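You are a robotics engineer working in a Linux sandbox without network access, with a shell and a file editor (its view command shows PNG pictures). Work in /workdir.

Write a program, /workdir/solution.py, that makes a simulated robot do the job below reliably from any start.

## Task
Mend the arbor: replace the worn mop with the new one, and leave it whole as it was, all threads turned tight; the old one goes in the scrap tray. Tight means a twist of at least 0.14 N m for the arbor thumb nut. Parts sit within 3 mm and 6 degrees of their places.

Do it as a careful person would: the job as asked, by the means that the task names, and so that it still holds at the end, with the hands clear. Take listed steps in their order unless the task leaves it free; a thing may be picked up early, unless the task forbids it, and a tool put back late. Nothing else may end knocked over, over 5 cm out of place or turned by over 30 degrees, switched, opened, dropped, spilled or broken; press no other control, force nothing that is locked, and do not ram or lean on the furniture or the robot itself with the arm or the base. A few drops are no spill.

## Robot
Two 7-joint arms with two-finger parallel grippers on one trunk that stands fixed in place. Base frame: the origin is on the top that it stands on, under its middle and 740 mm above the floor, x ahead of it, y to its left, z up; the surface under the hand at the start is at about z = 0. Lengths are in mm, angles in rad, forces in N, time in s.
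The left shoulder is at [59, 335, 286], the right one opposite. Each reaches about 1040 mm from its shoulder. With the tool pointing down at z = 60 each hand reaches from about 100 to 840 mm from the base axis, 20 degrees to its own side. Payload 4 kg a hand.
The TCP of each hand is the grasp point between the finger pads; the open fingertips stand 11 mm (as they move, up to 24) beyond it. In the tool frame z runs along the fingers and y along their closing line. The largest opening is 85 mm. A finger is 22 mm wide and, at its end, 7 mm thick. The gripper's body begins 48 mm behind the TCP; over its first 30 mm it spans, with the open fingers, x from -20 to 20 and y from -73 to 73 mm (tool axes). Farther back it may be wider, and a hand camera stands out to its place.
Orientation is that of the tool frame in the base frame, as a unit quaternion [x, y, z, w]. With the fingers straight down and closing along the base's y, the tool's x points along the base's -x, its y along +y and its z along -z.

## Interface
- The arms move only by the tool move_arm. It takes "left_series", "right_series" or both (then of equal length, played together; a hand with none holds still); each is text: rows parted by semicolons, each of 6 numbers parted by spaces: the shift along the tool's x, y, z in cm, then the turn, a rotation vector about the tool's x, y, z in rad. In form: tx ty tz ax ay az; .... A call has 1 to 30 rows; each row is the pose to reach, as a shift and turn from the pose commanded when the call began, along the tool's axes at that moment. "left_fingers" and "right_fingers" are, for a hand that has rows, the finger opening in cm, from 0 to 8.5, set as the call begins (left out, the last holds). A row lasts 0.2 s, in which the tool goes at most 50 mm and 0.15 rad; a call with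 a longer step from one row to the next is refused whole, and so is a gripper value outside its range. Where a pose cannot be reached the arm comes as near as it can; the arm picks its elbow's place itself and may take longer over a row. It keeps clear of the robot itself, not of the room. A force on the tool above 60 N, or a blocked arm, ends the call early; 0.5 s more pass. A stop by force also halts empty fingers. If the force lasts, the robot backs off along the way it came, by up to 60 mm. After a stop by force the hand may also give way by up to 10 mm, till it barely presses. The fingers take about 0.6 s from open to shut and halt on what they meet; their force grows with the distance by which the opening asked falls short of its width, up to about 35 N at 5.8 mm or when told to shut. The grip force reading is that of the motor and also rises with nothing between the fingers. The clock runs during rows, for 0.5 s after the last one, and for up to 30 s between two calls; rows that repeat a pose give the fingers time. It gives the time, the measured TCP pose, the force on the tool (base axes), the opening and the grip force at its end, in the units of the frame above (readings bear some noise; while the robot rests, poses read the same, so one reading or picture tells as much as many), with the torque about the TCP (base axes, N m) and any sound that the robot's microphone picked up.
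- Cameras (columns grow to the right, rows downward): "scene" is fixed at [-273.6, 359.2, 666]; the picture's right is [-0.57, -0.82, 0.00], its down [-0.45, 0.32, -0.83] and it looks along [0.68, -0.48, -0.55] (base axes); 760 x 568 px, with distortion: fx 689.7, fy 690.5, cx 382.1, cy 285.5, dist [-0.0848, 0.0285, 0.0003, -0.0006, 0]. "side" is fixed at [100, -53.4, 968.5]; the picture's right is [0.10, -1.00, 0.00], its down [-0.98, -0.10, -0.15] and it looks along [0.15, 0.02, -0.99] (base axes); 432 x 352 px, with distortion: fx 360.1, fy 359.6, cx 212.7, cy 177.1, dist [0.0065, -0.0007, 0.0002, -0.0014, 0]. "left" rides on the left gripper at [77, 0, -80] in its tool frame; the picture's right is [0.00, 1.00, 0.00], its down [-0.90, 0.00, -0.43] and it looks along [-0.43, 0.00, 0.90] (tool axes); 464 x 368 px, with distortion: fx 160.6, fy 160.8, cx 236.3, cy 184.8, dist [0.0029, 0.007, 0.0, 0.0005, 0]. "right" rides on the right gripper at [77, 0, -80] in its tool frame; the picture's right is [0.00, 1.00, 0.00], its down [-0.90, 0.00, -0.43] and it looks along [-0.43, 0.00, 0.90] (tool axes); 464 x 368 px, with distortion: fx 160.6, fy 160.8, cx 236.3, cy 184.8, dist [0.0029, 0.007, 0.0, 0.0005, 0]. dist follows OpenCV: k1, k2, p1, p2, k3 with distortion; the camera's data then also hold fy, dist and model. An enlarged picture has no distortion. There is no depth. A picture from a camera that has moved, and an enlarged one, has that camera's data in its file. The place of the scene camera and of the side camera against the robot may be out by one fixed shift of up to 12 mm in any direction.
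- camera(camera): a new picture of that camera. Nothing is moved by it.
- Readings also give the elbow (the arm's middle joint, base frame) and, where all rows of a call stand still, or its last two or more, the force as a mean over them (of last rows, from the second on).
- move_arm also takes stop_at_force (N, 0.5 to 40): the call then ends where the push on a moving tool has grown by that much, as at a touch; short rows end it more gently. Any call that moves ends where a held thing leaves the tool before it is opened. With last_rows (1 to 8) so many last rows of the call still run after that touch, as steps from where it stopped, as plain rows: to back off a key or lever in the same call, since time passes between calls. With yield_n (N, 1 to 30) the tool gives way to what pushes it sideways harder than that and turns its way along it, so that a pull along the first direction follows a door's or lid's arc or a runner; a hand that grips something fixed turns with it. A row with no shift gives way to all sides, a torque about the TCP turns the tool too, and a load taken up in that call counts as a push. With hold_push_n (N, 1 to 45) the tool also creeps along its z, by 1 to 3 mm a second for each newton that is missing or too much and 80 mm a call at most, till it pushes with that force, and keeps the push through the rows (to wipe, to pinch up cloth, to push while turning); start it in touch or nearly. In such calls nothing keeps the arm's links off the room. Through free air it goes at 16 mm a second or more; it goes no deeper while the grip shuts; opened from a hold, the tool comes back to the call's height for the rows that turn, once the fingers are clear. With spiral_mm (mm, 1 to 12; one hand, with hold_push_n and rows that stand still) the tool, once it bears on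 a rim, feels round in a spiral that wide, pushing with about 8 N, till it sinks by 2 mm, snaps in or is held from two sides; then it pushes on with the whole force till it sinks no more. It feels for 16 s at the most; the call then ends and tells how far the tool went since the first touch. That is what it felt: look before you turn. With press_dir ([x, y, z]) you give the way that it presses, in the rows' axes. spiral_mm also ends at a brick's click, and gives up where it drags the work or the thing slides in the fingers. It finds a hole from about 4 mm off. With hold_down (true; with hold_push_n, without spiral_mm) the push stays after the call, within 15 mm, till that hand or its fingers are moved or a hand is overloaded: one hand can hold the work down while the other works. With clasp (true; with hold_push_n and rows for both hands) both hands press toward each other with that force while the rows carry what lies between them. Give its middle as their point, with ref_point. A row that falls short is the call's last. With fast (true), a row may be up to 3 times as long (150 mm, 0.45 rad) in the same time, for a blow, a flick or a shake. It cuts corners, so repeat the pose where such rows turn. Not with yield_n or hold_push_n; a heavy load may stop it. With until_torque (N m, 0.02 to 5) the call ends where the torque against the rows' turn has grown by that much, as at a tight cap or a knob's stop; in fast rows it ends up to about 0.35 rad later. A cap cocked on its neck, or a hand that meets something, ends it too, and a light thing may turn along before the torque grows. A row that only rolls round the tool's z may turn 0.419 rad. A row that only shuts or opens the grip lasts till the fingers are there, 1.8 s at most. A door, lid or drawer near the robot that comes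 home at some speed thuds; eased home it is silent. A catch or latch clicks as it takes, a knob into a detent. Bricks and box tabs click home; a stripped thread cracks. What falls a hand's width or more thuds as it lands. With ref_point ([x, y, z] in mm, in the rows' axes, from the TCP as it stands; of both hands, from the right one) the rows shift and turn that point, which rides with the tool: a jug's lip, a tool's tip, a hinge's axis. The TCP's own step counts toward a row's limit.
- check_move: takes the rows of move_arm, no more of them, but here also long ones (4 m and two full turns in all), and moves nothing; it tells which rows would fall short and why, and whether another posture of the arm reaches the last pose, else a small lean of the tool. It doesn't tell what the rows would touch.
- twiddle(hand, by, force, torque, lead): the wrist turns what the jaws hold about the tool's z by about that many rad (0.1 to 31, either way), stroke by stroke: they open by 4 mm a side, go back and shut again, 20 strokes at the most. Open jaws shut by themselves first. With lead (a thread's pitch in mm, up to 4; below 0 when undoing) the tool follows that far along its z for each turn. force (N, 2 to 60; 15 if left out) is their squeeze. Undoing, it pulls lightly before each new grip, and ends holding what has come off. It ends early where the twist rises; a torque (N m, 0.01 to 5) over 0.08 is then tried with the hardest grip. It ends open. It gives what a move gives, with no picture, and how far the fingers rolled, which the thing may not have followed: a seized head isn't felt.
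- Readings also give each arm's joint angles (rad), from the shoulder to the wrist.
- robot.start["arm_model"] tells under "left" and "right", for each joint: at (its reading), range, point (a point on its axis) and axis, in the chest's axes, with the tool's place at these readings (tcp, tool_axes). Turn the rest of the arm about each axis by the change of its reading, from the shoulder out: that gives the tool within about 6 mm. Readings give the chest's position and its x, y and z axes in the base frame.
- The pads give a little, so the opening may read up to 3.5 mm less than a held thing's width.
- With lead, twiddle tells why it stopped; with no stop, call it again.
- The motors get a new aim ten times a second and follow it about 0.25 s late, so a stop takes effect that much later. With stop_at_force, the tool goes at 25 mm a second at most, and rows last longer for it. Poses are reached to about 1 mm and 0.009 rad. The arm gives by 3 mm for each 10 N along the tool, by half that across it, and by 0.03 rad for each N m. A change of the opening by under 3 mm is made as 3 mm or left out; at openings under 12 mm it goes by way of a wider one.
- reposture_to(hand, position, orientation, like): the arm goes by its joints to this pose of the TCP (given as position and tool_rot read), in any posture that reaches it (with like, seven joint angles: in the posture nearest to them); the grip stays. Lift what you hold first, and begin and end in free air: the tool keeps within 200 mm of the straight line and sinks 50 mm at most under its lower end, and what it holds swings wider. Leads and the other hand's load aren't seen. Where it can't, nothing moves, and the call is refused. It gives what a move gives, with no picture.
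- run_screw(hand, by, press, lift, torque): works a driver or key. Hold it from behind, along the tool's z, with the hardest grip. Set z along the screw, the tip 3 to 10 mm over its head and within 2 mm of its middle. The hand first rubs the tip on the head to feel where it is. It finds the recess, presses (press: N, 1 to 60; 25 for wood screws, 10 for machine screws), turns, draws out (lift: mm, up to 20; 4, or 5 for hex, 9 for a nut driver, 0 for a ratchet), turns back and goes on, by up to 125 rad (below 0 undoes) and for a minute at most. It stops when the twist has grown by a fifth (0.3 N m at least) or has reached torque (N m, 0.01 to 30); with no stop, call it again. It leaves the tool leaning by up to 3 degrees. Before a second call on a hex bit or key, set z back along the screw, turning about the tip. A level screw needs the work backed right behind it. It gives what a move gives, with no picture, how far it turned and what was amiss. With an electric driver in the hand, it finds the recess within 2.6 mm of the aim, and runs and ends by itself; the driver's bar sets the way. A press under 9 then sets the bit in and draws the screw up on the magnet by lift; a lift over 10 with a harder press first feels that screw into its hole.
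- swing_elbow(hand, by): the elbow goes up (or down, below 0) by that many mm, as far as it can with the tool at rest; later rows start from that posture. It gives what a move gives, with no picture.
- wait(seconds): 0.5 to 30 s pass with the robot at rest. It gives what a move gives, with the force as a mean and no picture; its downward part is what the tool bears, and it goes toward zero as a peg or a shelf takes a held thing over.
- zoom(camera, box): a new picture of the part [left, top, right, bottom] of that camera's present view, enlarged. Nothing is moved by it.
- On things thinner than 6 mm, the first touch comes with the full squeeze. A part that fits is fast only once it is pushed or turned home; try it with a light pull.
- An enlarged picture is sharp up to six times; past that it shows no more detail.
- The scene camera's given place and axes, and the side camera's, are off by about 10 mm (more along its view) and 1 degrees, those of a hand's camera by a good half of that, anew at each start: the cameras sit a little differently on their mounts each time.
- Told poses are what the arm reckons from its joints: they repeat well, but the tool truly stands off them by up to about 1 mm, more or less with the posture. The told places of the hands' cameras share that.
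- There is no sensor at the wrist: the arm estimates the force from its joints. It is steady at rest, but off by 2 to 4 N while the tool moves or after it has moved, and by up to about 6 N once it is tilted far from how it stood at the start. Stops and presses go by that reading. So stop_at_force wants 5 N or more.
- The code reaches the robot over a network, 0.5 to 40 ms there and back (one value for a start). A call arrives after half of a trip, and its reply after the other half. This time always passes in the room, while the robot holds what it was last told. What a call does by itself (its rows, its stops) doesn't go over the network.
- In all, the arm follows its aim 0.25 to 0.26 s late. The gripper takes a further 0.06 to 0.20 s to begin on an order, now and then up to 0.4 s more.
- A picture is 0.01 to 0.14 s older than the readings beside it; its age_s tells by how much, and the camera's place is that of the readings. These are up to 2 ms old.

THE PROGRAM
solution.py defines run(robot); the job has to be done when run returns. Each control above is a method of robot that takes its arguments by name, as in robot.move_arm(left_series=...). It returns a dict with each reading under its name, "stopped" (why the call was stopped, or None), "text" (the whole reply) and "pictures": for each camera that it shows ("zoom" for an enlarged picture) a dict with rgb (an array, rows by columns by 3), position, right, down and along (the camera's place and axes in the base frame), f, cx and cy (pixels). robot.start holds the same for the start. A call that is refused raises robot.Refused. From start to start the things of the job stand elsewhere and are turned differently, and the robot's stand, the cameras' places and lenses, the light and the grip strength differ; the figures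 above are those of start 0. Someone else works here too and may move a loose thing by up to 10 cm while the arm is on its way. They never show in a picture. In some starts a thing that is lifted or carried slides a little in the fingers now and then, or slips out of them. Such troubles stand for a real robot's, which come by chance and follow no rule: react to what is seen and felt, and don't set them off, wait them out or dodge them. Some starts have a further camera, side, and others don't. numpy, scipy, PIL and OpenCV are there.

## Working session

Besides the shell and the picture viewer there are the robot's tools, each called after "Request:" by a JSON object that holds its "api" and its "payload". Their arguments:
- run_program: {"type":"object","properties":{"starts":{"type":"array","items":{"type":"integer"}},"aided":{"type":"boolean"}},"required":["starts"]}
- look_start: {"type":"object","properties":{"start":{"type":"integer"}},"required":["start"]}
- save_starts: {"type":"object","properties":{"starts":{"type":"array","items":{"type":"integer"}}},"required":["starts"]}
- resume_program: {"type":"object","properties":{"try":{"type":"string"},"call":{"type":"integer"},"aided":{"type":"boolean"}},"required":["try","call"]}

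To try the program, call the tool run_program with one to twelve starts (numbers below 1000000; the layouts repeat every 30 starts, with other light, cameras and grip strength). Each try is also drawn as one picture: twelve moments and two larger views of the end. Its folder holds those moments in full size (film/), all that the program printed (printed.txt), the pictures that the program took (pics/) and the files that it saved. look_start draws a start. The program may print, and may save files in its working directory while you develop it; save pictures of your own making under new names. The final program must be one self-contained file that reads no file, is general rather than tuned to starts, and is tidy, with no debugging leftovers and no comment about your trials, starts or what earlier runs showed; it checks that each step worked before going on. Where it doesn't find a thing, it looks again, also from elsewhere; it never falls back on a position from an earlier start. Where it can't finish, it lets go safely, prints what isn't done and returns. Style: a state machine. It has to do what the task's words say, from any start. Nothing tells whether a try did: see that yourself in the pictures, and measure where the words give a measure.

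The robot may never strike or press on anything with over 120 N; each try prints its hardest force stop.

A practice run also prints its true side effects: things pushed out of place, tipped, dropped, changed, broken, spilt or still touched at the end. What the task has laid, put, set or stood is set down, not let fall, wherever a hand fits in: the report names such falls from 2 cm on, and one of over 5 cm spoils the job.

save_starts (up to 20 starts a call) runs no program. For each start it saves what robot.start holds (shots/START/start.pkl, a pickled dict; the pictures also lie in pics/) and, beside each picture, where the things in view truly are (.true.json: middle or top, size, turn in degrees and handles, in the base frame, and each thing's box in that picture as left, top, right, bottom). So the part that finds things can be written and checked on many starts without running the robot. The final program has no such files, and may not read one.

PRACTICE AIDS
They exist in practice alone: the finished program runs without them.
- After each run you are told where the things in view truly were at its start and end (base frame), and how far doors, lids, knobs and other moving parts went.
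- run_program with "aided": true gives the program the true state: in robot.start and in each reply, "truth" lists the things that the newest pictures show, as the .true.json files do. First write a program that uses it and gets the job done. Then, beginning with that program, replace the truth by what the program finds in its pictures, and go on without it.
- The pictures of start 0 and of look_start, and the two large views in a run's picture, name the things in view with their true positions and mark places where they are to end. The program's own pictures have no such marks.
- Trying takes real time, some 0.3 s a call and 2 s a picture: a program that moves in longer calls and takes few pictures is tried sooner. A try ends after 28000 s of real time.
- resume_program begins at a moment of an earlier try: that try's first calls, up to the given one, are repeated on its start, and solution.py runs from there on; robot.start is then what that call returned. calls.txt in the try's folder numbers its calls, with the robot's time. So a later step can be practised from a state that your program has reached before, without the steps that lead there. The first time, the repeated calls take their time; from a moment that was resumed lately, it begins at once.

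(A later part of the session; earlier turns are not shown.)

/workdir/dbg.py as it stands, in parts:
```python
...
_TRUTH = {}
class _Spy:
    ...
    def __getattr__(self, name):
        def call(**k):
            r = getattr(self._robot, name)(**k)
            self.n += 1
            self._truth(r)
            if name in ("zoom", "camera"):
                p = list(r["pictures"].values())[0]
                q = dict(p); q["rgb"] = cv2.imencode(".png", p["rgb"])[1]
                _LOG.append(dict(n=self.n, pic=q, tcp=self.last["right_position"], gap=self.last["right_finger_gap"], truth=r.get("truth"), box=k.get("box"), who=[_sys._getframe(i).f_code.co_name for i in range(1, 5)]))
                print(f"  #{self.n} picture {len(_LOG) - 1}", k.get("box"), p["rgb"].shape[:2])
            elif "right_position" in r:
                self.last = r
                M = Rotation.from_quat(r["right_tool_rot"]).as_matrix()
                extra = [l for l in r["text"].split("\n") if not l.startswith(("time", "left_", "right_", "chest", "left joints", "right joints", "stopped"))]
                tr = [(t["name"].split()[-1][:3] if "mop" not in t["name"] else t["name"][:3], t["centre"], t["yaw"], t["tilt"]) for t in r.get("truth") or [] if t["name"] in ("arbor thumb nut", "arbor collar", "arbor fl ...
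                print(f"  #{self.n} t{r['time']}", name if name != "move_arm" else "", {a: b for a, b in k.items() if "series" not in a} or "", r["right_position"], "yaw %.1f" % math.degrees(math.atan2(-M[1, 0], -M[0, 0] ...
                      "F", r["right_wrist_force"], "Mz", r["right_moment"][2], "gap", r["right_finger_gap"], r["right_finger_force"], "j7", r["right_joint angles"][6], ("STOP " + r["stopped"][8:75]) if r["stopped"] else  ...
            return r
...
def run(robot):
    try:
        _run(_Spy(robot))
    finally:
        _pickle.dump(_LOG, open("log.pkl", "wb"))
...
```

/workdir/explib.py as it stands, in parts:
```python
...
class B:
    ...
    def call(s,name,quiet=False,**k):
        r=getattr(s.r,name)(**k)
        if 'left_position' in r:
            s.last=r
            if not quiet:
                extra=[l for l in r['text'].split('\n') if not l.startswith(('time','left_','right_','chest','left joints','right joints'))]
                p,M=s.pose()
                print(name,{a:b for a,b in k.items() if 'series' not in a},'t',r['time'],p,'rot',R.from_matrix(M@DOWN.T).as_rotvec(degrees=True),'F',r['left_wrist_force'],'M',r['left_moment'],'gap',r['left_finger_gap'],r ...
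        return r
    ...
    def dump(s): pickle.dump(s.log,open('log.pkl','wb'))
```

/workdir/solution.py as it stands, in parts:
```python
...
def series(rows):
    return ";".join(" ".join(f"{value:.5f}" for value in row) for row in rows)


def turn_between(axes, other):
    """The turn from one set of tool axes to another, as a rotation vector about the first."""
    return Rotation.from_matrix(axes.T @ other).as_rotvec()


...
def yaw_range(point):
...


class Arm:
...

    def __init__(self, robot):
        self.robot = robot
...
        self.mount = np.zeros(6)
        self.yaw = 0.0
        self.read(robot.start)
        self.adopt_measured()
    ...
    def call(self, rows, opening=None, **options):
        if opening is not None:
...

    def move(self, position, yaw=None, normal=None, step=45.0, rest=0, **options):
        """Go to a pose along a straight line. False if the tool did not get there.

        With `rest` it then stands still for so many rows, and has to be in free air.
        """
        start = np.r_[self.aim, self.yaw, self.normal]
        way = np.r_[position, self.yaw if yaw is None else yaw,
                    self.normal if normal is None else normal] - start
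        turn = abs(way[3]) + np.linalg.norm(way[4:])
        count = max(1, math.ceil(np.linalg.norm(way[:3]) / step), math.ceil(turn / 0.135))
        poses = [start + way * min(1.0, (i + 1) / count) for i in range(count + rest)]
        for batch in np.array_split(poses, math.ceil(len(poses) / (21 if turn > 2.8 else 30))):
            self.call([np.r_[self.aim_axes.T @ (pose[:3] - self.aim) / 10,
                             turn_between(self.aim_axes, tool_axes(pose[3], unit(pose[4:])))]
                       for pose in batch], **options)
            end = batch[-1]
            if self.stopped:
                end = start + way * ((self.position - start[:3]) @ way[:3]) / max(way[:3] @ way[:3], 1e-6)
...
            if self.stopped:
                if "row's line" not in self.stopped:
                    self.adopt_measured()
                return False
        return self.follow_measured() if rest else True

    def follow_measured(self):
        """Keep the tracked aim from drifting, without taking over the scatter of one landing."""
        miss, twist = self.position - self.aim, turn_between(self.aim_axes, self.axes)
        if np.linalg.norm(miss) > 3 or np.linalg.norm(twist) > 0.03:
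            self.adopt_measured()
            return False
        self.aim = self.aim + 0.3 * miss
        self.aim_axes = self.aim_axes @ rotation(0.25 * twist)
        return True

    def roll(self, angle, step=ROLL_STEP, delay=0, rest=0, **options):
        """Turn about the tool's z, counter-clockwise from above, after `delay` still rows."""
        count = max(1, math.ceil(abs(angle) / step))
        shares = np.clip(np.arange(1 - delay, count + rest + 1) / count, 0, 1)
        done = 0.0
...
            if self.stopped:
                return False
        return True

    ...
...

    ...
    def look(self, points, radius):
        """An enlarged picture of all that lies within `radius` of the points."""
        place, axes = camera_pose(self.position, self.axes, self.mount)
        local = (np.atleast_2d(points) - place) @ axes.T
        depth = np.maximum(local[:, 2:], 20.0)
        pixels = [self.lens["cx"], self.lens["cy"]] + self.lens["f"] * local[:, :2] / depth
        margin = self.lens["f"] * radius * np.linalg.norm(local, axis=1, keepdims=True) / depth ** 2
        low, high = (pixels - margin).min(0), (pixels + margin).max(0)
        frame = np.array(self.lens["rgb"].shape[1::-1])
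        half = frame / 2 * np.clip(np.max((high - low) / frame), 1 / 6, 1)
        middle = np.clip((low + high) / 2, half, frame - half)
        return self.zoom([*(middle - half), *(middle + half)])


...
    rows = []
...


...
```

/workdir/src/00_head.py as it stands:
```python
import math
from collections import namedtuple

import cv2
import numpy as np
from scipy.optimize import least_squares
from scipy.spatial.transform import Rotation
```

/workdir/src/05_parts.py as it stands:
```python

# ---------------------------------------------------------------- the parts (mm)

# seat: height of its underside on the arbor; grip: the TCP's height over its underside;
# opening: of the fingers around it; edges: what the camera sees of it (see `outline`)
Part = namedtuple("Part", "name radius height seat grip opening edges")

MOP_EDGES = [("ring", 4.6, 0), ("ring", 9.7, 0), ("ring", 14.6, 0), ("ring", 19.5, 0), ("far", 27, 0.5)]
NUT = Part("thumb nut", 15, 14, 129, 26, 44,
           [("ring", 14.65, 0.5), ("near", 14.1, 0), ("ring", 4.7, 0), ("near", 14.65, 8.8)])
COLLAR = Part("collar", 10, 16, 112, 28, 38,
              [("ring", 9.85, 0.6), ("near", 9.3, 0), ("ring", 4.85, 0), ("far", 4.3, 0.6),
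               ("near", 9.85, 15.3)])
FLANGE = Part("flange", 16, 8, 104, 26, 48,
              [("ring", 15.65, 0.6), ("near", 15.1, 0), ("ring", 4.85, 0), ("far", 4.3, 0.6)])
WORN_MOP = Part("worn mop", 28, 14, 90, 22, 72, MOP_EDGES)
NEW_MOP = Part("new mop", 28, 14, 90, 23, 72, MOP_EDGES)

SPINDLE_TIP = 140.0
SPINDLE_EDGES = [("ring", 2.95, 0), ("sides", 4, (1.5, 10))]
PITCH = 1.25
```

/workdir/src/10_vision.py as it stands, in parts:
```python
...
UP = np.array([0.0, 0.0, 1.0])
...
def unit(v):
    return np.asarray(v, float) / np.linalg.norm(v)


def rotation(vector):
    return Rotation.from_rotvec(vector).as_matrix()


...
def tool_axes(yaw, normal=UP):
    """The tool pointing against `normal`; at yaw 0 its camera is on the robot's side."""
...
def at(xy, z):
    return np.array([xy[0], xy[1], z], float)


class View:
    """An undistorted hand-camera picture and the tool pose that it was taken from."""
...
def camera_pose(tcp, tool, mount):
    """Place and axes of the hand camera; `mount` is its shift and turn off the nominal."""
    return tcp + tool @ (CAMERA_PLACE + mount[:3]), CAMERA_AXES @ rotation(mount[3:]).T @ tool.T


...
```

View /workdir/runs/010_start3/film.png

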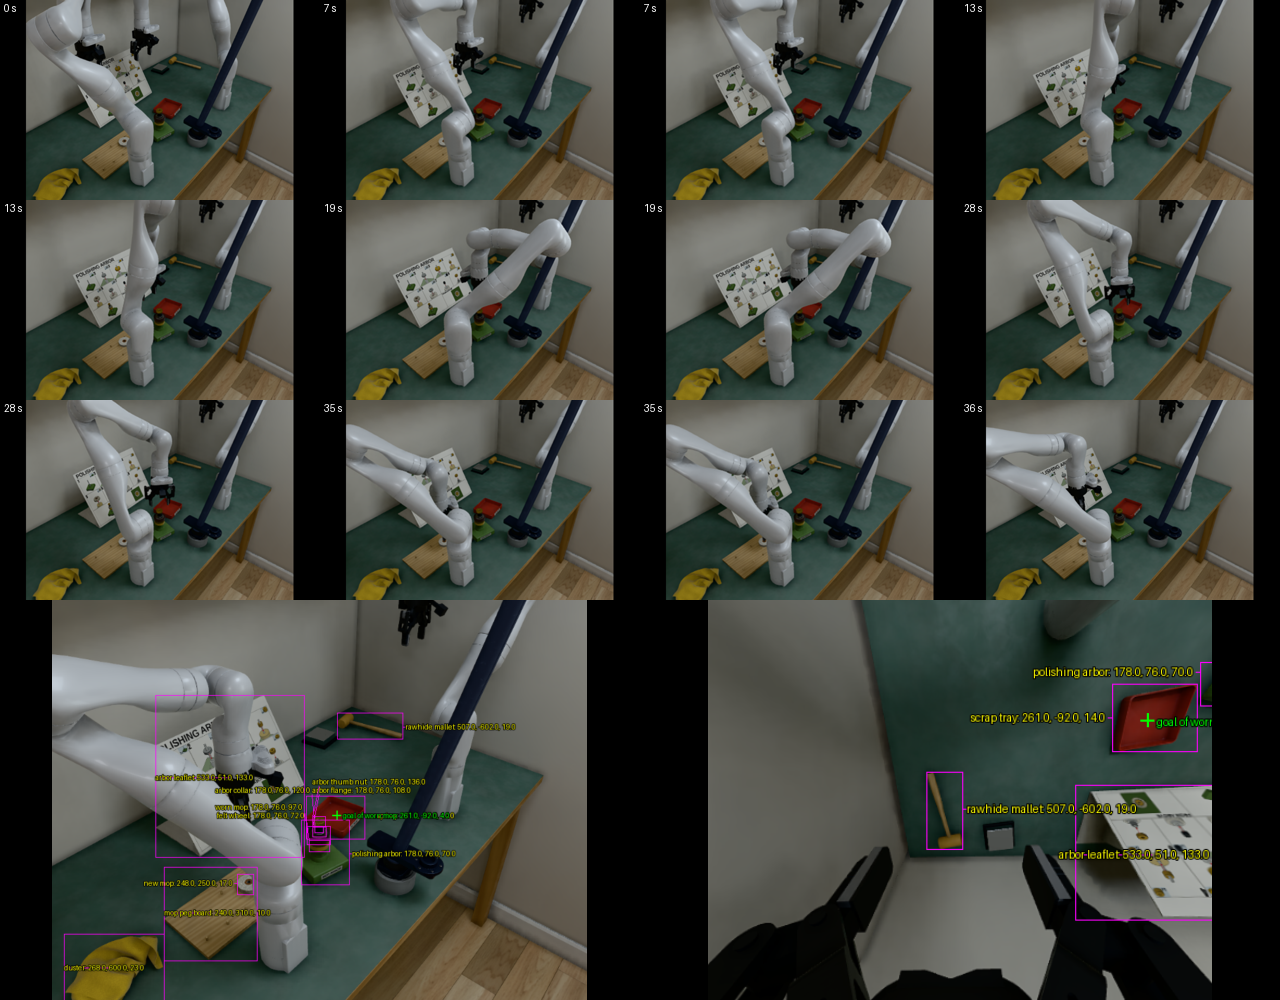

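```bash
cd /workdir; cat > src/20_arm.py <<'E'


# ---------------------------------------------------------------- the arm and its camera

SHOULDER = np.array([59.0, -335.0])                 # the right one; the right arm does the work
OVERVIEW = np.array([300.0, 30.0, 300.0])
ROLL_STEP = 0.2


def series(rows):
    return ";".join(" ".join(f"{value:.5f}" for value in row) for row in rows)


def turn_between(axes, other):
    """The turn from one set of tool axes to another, as a rotation vector about the first."""
    return Rotation.from_matrix(axes.T @ other).as_rotvec()


def bearing(point, shoulder=SHOULDER):
    return math.atan2(point[1] - shoulder[1], point[0] - shoulder[0])


def yaw_range(point):
    """The yaws that the wrist can take over a point."""
    return bearing(point) - math.radians(350), bearing(point) - math.radians(25)


class Arm:
    """The right arm. Rows count from the commanded pose, so that pose is tracked as `aim`."""

    def __init__(self, robot):
        self.robot = robot
        self.lens = robot.start["pictures"]["right"]
        self.mount = np.zeros(6)
        self.yaw = 0.0
        self.read(robot.start)
        self.adopt_measured()

    def read(self, reply):
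        self.position = np.array(reply["right_position"], float)
        self.axes = Rotation.from_quat(reply["right_tool_rot"]).as_matrix()
        self.force = np.array(reply["right_wrist_force"], float)
        self.twist = reply["right_moment"][2]
        self.gap = reply["right_finger_gap"]
        self.stopped = reply["stopped"]

    def set_aim(self, position, yaw, normal):
        self.aim, self.yaw, self.normal = np.array(position, float), yaw, unit(normal)
        self.aim_axes = tool_axes(self.yaw, self.normal)

    def adopt_measured(self):
        normal = -self.axes[:, 2]
        self.set_aim(self.position, self.yaw - turn_between(tool_axes(self.yaw, normal), self.axes)[2], normal)

    def call(self, rows, opening=None, **options):
        if opening is not None:
            options["right_fingers"] = round(opening / 10, 2)
        self.read(self.robot.move_arm(right_series=series(rows), **options))

    def move(self, position, yaw=None, normal=None, step=45.0, rest=0, **options):
        """Go to a pose along a straight line. False if the tool did not get there.

        With `rest` it then stands still for so many rows, and has to be in free air.
        """
        start = np.r_[self.aim, self.yaw, self.normal]
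        way = np.r_[position, self.yaw if yaw is None else yaw,
                    self.normal if normal is None else normal] - start
        turn = abs(way[3]) + np.linalg.norm(way[4:])
        count = max(1, math.ceil(np.linalg.norm(way[:3]) / step), math.ceil(turn / 0.135))
        poses = [start + way * min(1.0, (i + 1) / count) for i in range(count + rest)]
        for batch in np.array_split(poses, math.ceil(len(poses) / (21 if turn > 2.8 else 30))):
            self.call([np.r_[self.aim_axes.T @ (pose[:3] - self.aim) / 10,
                             turn_between(self.aim_axes, tool_axes(pose[3], unit(pose[4:])))]
                       for pose in batch], **options)
            end = batch[-1]
            if self.stopped:
                end = start + way * ((self.position - start[:3]) @ way[:3]) / max(way[:3] @ way[:3], 1e-6)
            self.set_aim(end[:3], end[3], end[4:])
            if self.stopped:
                if "row's line" not in self.stopped:
                    self.adopt_measured()
                return False
        return self.follow_measured() if rest else True

    def follow_measured(self):
        """Keep the tracked aim from drifting, without taking over the scatter of one landing."""
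        miss, twist = self.position - self.aim, turn_between(self.aim_axes, self.axes)
        if np.linalg.norm(miss) > 3 or np.linalg.norm(twist) > 0.03:
            self.adopt_measured()
            return False
        self.aim = self.aim + 0.3 * miss
        self.aim_axes = self.aim_axes @ rotation(0.25 * twist)
        return True

    def roll(self, angle, step=ROLL_STEP, delay=0, rest=0, **options):
        """Turn about the tool's z, counter-clockwise from above, after `delay` still rows."""
        count = max(1, math.ceil(abs(angle) / step))
        shares = np.clip(np.arange(1 - delay, count + rest + 1) / count, 0, 1)
        done = 0.0
        for batch in np.array_split(shares * angle, math.ceil(len(shares) / 30)):
            self.call([[0, 0, 0, 0, 0, done - turn] for turn in batch], **options)
            self.yaw += batch[-1] - done
            self.aim_axes = self.aim_axes @ rotation([0, 0, done - batch[-1]])
            done = batch[-1]
            if self.stopped:
                return False
        return True

    def grip(self, opening):
        self.call([np.zeros(6)], opening=opening)

    def unfold(self):
        """Go to the overview pose in the plain posture, from which the whole table is in reach."""
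        self.move(at(self.aim, max(self.aim[2], 260)))
        self.move(at((self.aim + OVERVIEW) / 2, 340), rest=1)
        heading = bearing(OVERVIEW)
        self.read(self.robot.reposture_to(
            hand="right", position=OVERVIEW.tolist(), orientation=[0.0, 1.0, 0.0, 0.0],
            like=[heading, 0.35, 0.0, 1.45, 0.0, 1.35, math.pi - heading]))
        self.set_aim(OVERVIEW, 0.0, UP)
        self.move(OVERVIEW, rest=1)

    def zoom(self, box):
        reply = self.robot.zoom(camera="right", box=[int(round(side)) for side in box])
        return View(reply["pictures"]["zoom"], self.position, self.mount)

    def look(self, points, radius):
        """An enlarged picture of all that lies within `radius` of the points."""
        place, axes = camera_pose(self.position, self.axes, self.mount)
        local = (np.atleast_2d(points) - place) @ axes.T
        depth = np.maximum(local[:, 2:], 20.0)
        pixels = [self.lens["cx"], self.lens["cy"]] + self.lens["f"] * local[:, :2] / depth
        margin = self.lens["f"] * radius * np.linalg.norm(local, axis=1, keepdims=True) / depth ** 2
        low, high = (pixels - margin).min(0), (pixels + margin).max(0)
        frame = np.array(self.lens["rgb"].shape[1::-1])
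        half = frame / 2 * np.clip(np.max((high - low) / frame), 1 / 6, 1)
        middle = np.clip((low + high) / 2, half, frame - half)
        return self.zoom([*(middle - half), *(middle + half)])


def park_left_hand(robot):
    """Swing the idle hand out to its own side, clear of the work and of the camera's view."""
    shoulder = SHOULDER * [1, -1]
    start = np.array(robot.start["left_position"])
    axes = Rotation.from_quat(robot.start["left_tool_rot"]).as_matrix()
    first = np.array([bearing(start, shoulder), np.linalg.norm(start[:2] - shoulder), start[2]])
    way = np.array([math.radians(50), 400.0, 380.0]) - first
    rows = []
    for share in np.linspace(0, 1, 18)[1:]:
        heading, distance, height = first + way * share
        place = at(shoulder + distance * np.array([math.cos(heading), math.sin(heading)]), height)
        rows.append(np.r_[axes.T @ (place - start) / 10, axes.T @ UP * way[0] * share])
    robot.move_arm(left_series=series(rows))
E
sed -i 's/left_position/right_position/g; s/left_finger/right_finger/g; s/left_tool_rot/right_tool_rot/g; s/left_wrist_force/right_wrist_force/g; s/left_moment/right_moment/g; s/"left_joint angles"/"right_joint angles"/g' dbg.py
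python3 - <<'E'
s=open('/workdir/dbg.py').read()
s=s.replace('''        _pickle.dump(_LOG, open("log.pkl", "wb"))''','''        _pickle.dump(_LOG, open("log.pkl", "wb"))
        print("." * 1500)''')
open('/workdir/dbg.py','w').write(s)
E
cat > gather.py <<'E'


def run(robot):
    park_left_hand(robot)
    arm = Arm(robot)
    arm.unfold()
    J = lambda: print('   JOINTS', robot.last["right_joint angles"], robot.last["right_elbow"], robot.last["left_position"], robot.last["left_elbow"])
    J()
    arm.zoom([0, 0, 260, 210])
    A = at(_TRUTH["polishing arbor"]["centre"], 143)
    lo, hi = yaw_range(A)
    arm.move(at(A, 190), hi, rest=1); J()
    for step in (0.14, 0.2, 0.26, 0.33):
        print("STEP", step)
        for k in range(2):
            arm.roll(lo - arm.yaw, step=step, rest=1); J()
            arm.roll(hi - arm.yaw, step=step, rest=1); J()
    arm.unfold(); J()
    N = np.array(_TRUTH["new mop"]["centre"])
    arm.move(at(N, 200), 0.0, rest=1); arm.move(at(N, 50), rest=1); J()
    arm.roll(-1.5, rest=1); J()
    arm.move(at(N, 200), 0.0, rest=1)
    T = np.array(_TRUTH["scrap tray"]["centre"])
    arm.move(at(T, 200), min(0, yaw_range(T)[1]), rest=1); J(); arm.move(at(T, 28), rest=1); J()
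    arm.move(at(T, 200), rest=1); J()
    arm.move(at(A, 190), 0.0, rest=1); J()
E
cat src/00_head.py src/05_parts.py src/10_vision.py src/20_arm.py gather.py dbg.py > solution.py; python3 -c "import solution"
```

```text
(no output)
```

Request:
{"api": "run_program", "payload": {"starts": [9,24,11], "aided": true}}

```text
start 9: the program ran to its end; ended at 139 s after 39 calls; force stops 0; side effects: none; picture: runs/011_start9/film.png
truly, at the start (base frame, mm): polishing arbor middle [228.0, -32.0, 70.0], turned -105.0 degrees; felt wheel middle [228.0, -32.0, 72.0], turned -105.0 degrees; new mop middle [340.0, 169.0, 13.0], turned -73.0 degrees; arbor flange middle [228.0, -32.0, 108.0], turned -105.0 degrees; arbor collar middle [228.0, -32.0, 120.0], turned -105.0 degrees; arbor thumb nut middle [228.0, -32.0, 136.0], turned -105.0 degrees; worn mop middle [228.0, -32.0, 97.0], turned -105.0 degrees; scrap top [264.0, -214.0, 4.0], turned -96.0 degrees; arbor leaflet middle [538.0, -28.0, 133.0], turned -80.0 degrees; scrap tray middle [264.0, -214.0, 14.0], turned -96.0 degrees; mop peg board middle [240.0, 210.0, 10.0], turned -90.0 degrees
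truly, at the end (base frame, mm): polishing arbor middle [228.0, -32.0, 70.0], turned -105.0 degrees; felt wheel middle [228.0, -32.0, 72.0], turned -105.0 degrees; new mop middle [340.0, 169.0, 13.0], turned -73.0 degrees; arbor flange middle [228.0, -32.0, 108.0], turned -105.0 degrees; arbor collar middle [228.0, -32.0, 120.0], turned -105.0 degrees; arbor thumb nut middle [228.0, -32.0, 136.0], turned -105.0 degrees; worn mop middle [228.0, -32.0, 97.0], turned -105.0 degrees; scrap top [264.0, -214.0, 4.0], turned -96.0 degrees; scrap tray middle [264.0, -214.0, 14.0], turned -96.0 degrees; mop peg board middle [240.0, 210.0, 10.0], turned -90.0 degrees; arbor leaflet middle [538.0, -28.0, 133.0], turned -80.0 degrees
.3, -214.4, 199.9] yaw -0.1 lean 0.3 F [-1.0, -1.0, 1.9] Mz -0.13 gap 85.1 0.1 j7 2.63  ['stops so far: 1'] 
   JOINTS [0.559, -0.03, 0.049, 2.278, 0.0, 0.89, 2.63] [52.9, -341.0, 706.4] [428.9, 174.2, 372.0] [144.8, 301.9, 697.0]
  #37 t135.5   [265.3, -213.6, 28.5] yaw -0.0 lean 0.2 F [-1.4, -1.2, 1.0] Mz -0.06 gap 85.1 0.1 j7 1.911  ['stops so far: 1'] 
   JOINTS [0.386, 0.529, -0.161, 2.529, 0.707, 0.12, 1.911] [258.1, -254.9, 650.2] [428.9, 174.4, 371.8] [144.8, 301.9, 697.0]
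  #38 t137.1   [263.6, -213.6, 200.1] yaw -0.1 lean 0.3 F [-0.6, -1.1, 2.1] Mz 0.12 gap 85.1 0.0 j7 2.653  ['stops so far: 1'] 
   JOINTS [-0.161, -0.009, -0.654, 2.255, -0.01, 0.895, 2.653] [51.0, -335.0, 707.1] [428.8, 174.2, 371.9] [145.0, 301.0, 696.9]
  #39 t138.8   [227.3, -31.4, 189.7] yaw -0.0 lean 0.3 F [-1.0, -1.8, 0.7] Mz -0.08 gap 85.1 0.1 j7 1.798  ['stops so far: 1'] 
   JOINTS [0.463, 0.321, -0.744, 1.991, 0.267, 0.929, 1.798] [178.0, -279.1, 685.9] [428.9, 174.3, 371.8] [145.0, 302.2, 697.0]
............................................................................................................................................................................................................................................................................................................................................................................................................................................................................................................................................................................................................................................................................................................................................................................................................................................................................................................................................................................................................................................................................................................................................................................................................................................................................................................................................................................................................................................................................................................................................................

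start 24: the program ran to its end; ended at 143 s after 39 calls; force stops 0; side effects: none; picture: runs/011_start24/film.png
truly, at the start (base frame, mm): polishing arbor middle [171.0, 115.0, 70.0], turned -63.0 degrees; felt wheel middle [171.0, 115.0, 72.0], turned -63.0 degrees; new mop middle [247.0, 331.0, 17.0], turned 117.0 degrees; arbor flange middle [171.0, 115.0, 108.0], turned -63.0 degrees; arbor collar middle [171.0, 115.0, 120.0], turned -63.0 degrees; arbor thumb nut middle [171.0, 115.0, 136.0], turned -63.0 degrees; worn mop middle [171.0, 115.0, 97.0], turned -63.0 degrees; scrap top [262.0, -76.0, 4.0], turned -89.0 degrees; arbor leaflet middle [571.0, 69.0, 133.0], turned -89.0 degrees; scrap tray middle [262.0, -76.0, 14.0], turned -89.0 degrees; duster middle [268.0, 649.0, 23.0], its own corners [[304.0, 673.0, 1.0], [247.0, 732.0, 1.0], [290.0, 738.0, 28.0], [219.0, 569.0, 1.0]], 18% lying open; mop peg board middle [240.0, 360.0, 10.0], turned -90.0 degrees
truly, at the end (base frame, mm): polishing arbor middle [171.0, 115.0, 70.0], turned -63.0 degrees; felt wheel middle [171.0, 115.0, 72.0], turned -63.0 degrees; new mop middle [247.0, 331.0, 17.0], turned 117.0 degrees; arbor flange middle [171.0, 115.0, 108.0], turned -63.0 degrees; arbor collar middle [171.0, 115.0, 120.0], turned -63.0 degrees; arbor thumb nut middle [171.0, 115.0, 136.0], turned -63.0 degrees; worn mop middle [171.0, 115.0, 97.0], turned -63.0 degrees; scrap top [262.0, -76.0, 4.0], turned -89.0 degrees; scrap tray middle [262.0, -76.0, 14.0], turned -89.0 degrees; mop peg board middle [240.0, 360.0, 10.0], turned -90.0 degrees; duster middle [268.0, 649.0, 23.0], its own corners [[304.0, 673.0, 1.0], [247.0, 732.0, 1.0], [290.0, 738.0, 28.0],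 [219.0, 569.0, 1.0]], 18% lying open; arbor leaflet middle [571.0, 69.0, 133.0], turned -89.0 degrees
 0.1 lean 0.3 F [1.3, -1.9, -0.9] Mz 0.04 gap 85.1 0.0 j7 1.841   
  #36 t138.0   [261.5, -76.1, 200.6] yaw 0.1 lean 0.2 F [1.4, 1.5, -0.4] Mz 0.11 gap 85.1 0.0 j7 2.241   
   JOINTS [0.89, 0.176, -0.009, 2.044, 0.005, 0.922, 2.241] [110.1, -276.1, 700.0] [316.5, 641.1, 379.9] [213.0, 344.0, 677.8]
  #37 t139.5   [261.6, -76.3, 28.5] yaw 0.1 lean 0.2 F [-0.6, -0.3, -1.6] Mz 0.0 gap 85.1 0.0 j7 2.234   
   JOINTS [0.895, 0.579, -0.002, 2.258, 0.012, 0.304, 2.234] [207.9, -153.9, 638.0] [316.3, 641.3, 380.0] [213.0, 344.0, 677.8]
  #38 t141.1   [261.7, -76.0, 200.6] yaw 0.1 lean 0.2 F [2.1, 0.0, -1.4] Mz -0.02 gap 85.1 0.0 j7 2.243   
   JOINTS [0.899, 0.176, 0.0, 2.044, 0.003, 0.922, 2.243] [109.9, -275.8, 699.9] [316.3, 641.2, 379.9] [213.0, 344.0, 677.8]
  #39 t142.9   [171.3, 115.2, 189.4] yaw 0.0 lean 0.2 F [0.6, 0.3, -0.6] Mz 0.03 gap 85.1 0.0 j7 1.778   
   JOINTS [1.271, 0.471, -0.079, 1.642, 0.044, 1.03, 1.778] [122.1, -149.1, 661.0] [316.3, 641.3, 380.0] [213.0, 344.0, 677.8]
..................................................................................................................................................................................................................................................................................................................................................................................................................................................................................................................................................................................................................................................................................................................................................................................................................................................................................................................................................................................................................................................................................................................................................................................................................................................................................................................................................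..........................................................................................................................................................................................................

start 11: the program ran to its end; ended at 143 s after 39 calls; force stops 0; side effects: none; picture: runs/011_start11/film.png
truly, at the start (base frame, mm): polishing arbor middle [316.0, -27.0, 70.0], turned -79.0 degrees; arbor flange middle [316.0, -27.0, 62.0], turned -79.0 degrees; felt wheel middle [316.0, -27.0, 72.0], turned -79.0 degrees; brass spacer middle [316.0, -27.0, 84.0], turned -79.0 degrees; new mop middle [301.0, 250.0, 17.0], turned -124.0 degrees; arbor flange middle [316.0, -27.0, 108.0], turned -79.0 degrees; arbor collar middle [316.0, -27.0, 120.0], turned -79.0 degrees; arbor thumb nut middle [316.0, -27.0, 136.0], turned -79.0 degrees; worn mop middle [316.0, -27.0, 97.0], turned -79.0 degrees; scrap top [262.0, -248.0, 4.0], turned -95.0 degrees; arbor leaflet middle [517.0, -126.0, 133.0], turned -96.0 degrees; scrap tray middle [262.0, -248.0, 14.0], turned -95.0 degrees; mop peg board middle [229.0, 238.0, 10.0], turned -81.0 degrees
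truly, at the end (base frame, mm): polishing arbor middle [316.0, -27.0, 70.0], turned -79.0 degrees; arbor flange middle [316.0, -27.0, 62.0], turned -79.0 degrees; felt wheel middle [316.0, -27.0, 72.0], turned -79.0 degrees; brass spacer middle [316.0, -27.0, 84.0], turned -79.0 degrees; new mop middle [301.0, 250.0, 17.0], turned -124.0 degrees; arbor flange middle [316.0, -27.0, 108.0], turned -79.0 degrees; arbor collar middle [316.0, -27.0, 120.0], turned -79.0 degrees; arbor thumb nut middle [316.0, -27.0, 136.0], turned -79.0 degrees; worn mop middle [316.0, -27.0, 97.0], turned -79.0 degrees; scrap top [262.0, -248.0, 4.0], turned -95.0 degrees; arbor leaflet middle [517.0, -126.0, 133.0], turned -96.0 degrees; scrap tray middle [262.0, -248.0, 14.0], turned -95.0 degrees; mop peg board middle [229.0, 238.0, 10.0], turned -81.0 degrees; duster middle [268.0, 500.0, 23.0], its own corners [[304.0, 523.0, 1.0], [247.0, 582.0, 1.0], [290.0, 588.0, 28.0], [219.0, 419.0, 1.0]], 18% lying open
85.1 0.1 j7 2.712   
   JOINTS [0.56, -0.075, 0.171, 2.32, 0.016, 0.89, 2.712] [37.1, -350.9, 706.1] [316.5, 641.1, 379.5] [106.0, 407.1, 697.0]
  #37 t140.2   [263.1, -248.2, 76.9] yaw -1.8 lean 0.3 F [0.9, 2.2, 0.4] Mz -0.03 gap 85.1 0.1 j7 2.351  ['right hand out of reach, approached as far as the arm can: row 3 (row 3: joint 4 at its end (1 is at the shoulder); short by 6.0 mm and 0.0 rad)'] 
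   JOINTS [0.11, 0.333, -0.333, 2.525, 0.351, 0.323, 2.351] [195.0, -321.0, 684.0] [316.4, 641.1, 379.5] [106.0, 407.1, 697.0]
  #38 t141.5   [260.8, -248.2, 200.0] yaw -1.8 lean 0.2 F [0.2, 0.9, 0.8] Mz -0.09 gap 85.1 0.0 j7 2.789   
   JOINTS [-0.178, -0.063, -0.524, 2.299, -0.038, 0.901, 2.789] [30.0, -330.9, 706.0] [316.5, 641.1, 379.5] [106.0, 407.1, 697.0]
  #39 t143.5   [314.8, -26.2, 190.3] yaw -0.1 lean 0.3 F [-0.7, 1.1, -1.4] Mz 0.05 gap 85.1 0.1 j7 1.965   
   JOINTS [0.38, 0.426, -0.667, 1.833, 0.305, 0.99, 1.965] [220.0, -273.1, 671.0] [316.4, 641.1, 379.6] [106.0, 407.1, 697.0]
............................................................................................................................................................................................................................................................................................................................................................................................................................................................................................................................................................................................................................................................................................................................................................................................................................................................................................................................................................................................................................................................................................................................................................................................................................................................................................................................................................................................................................................................................................................................................................
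```

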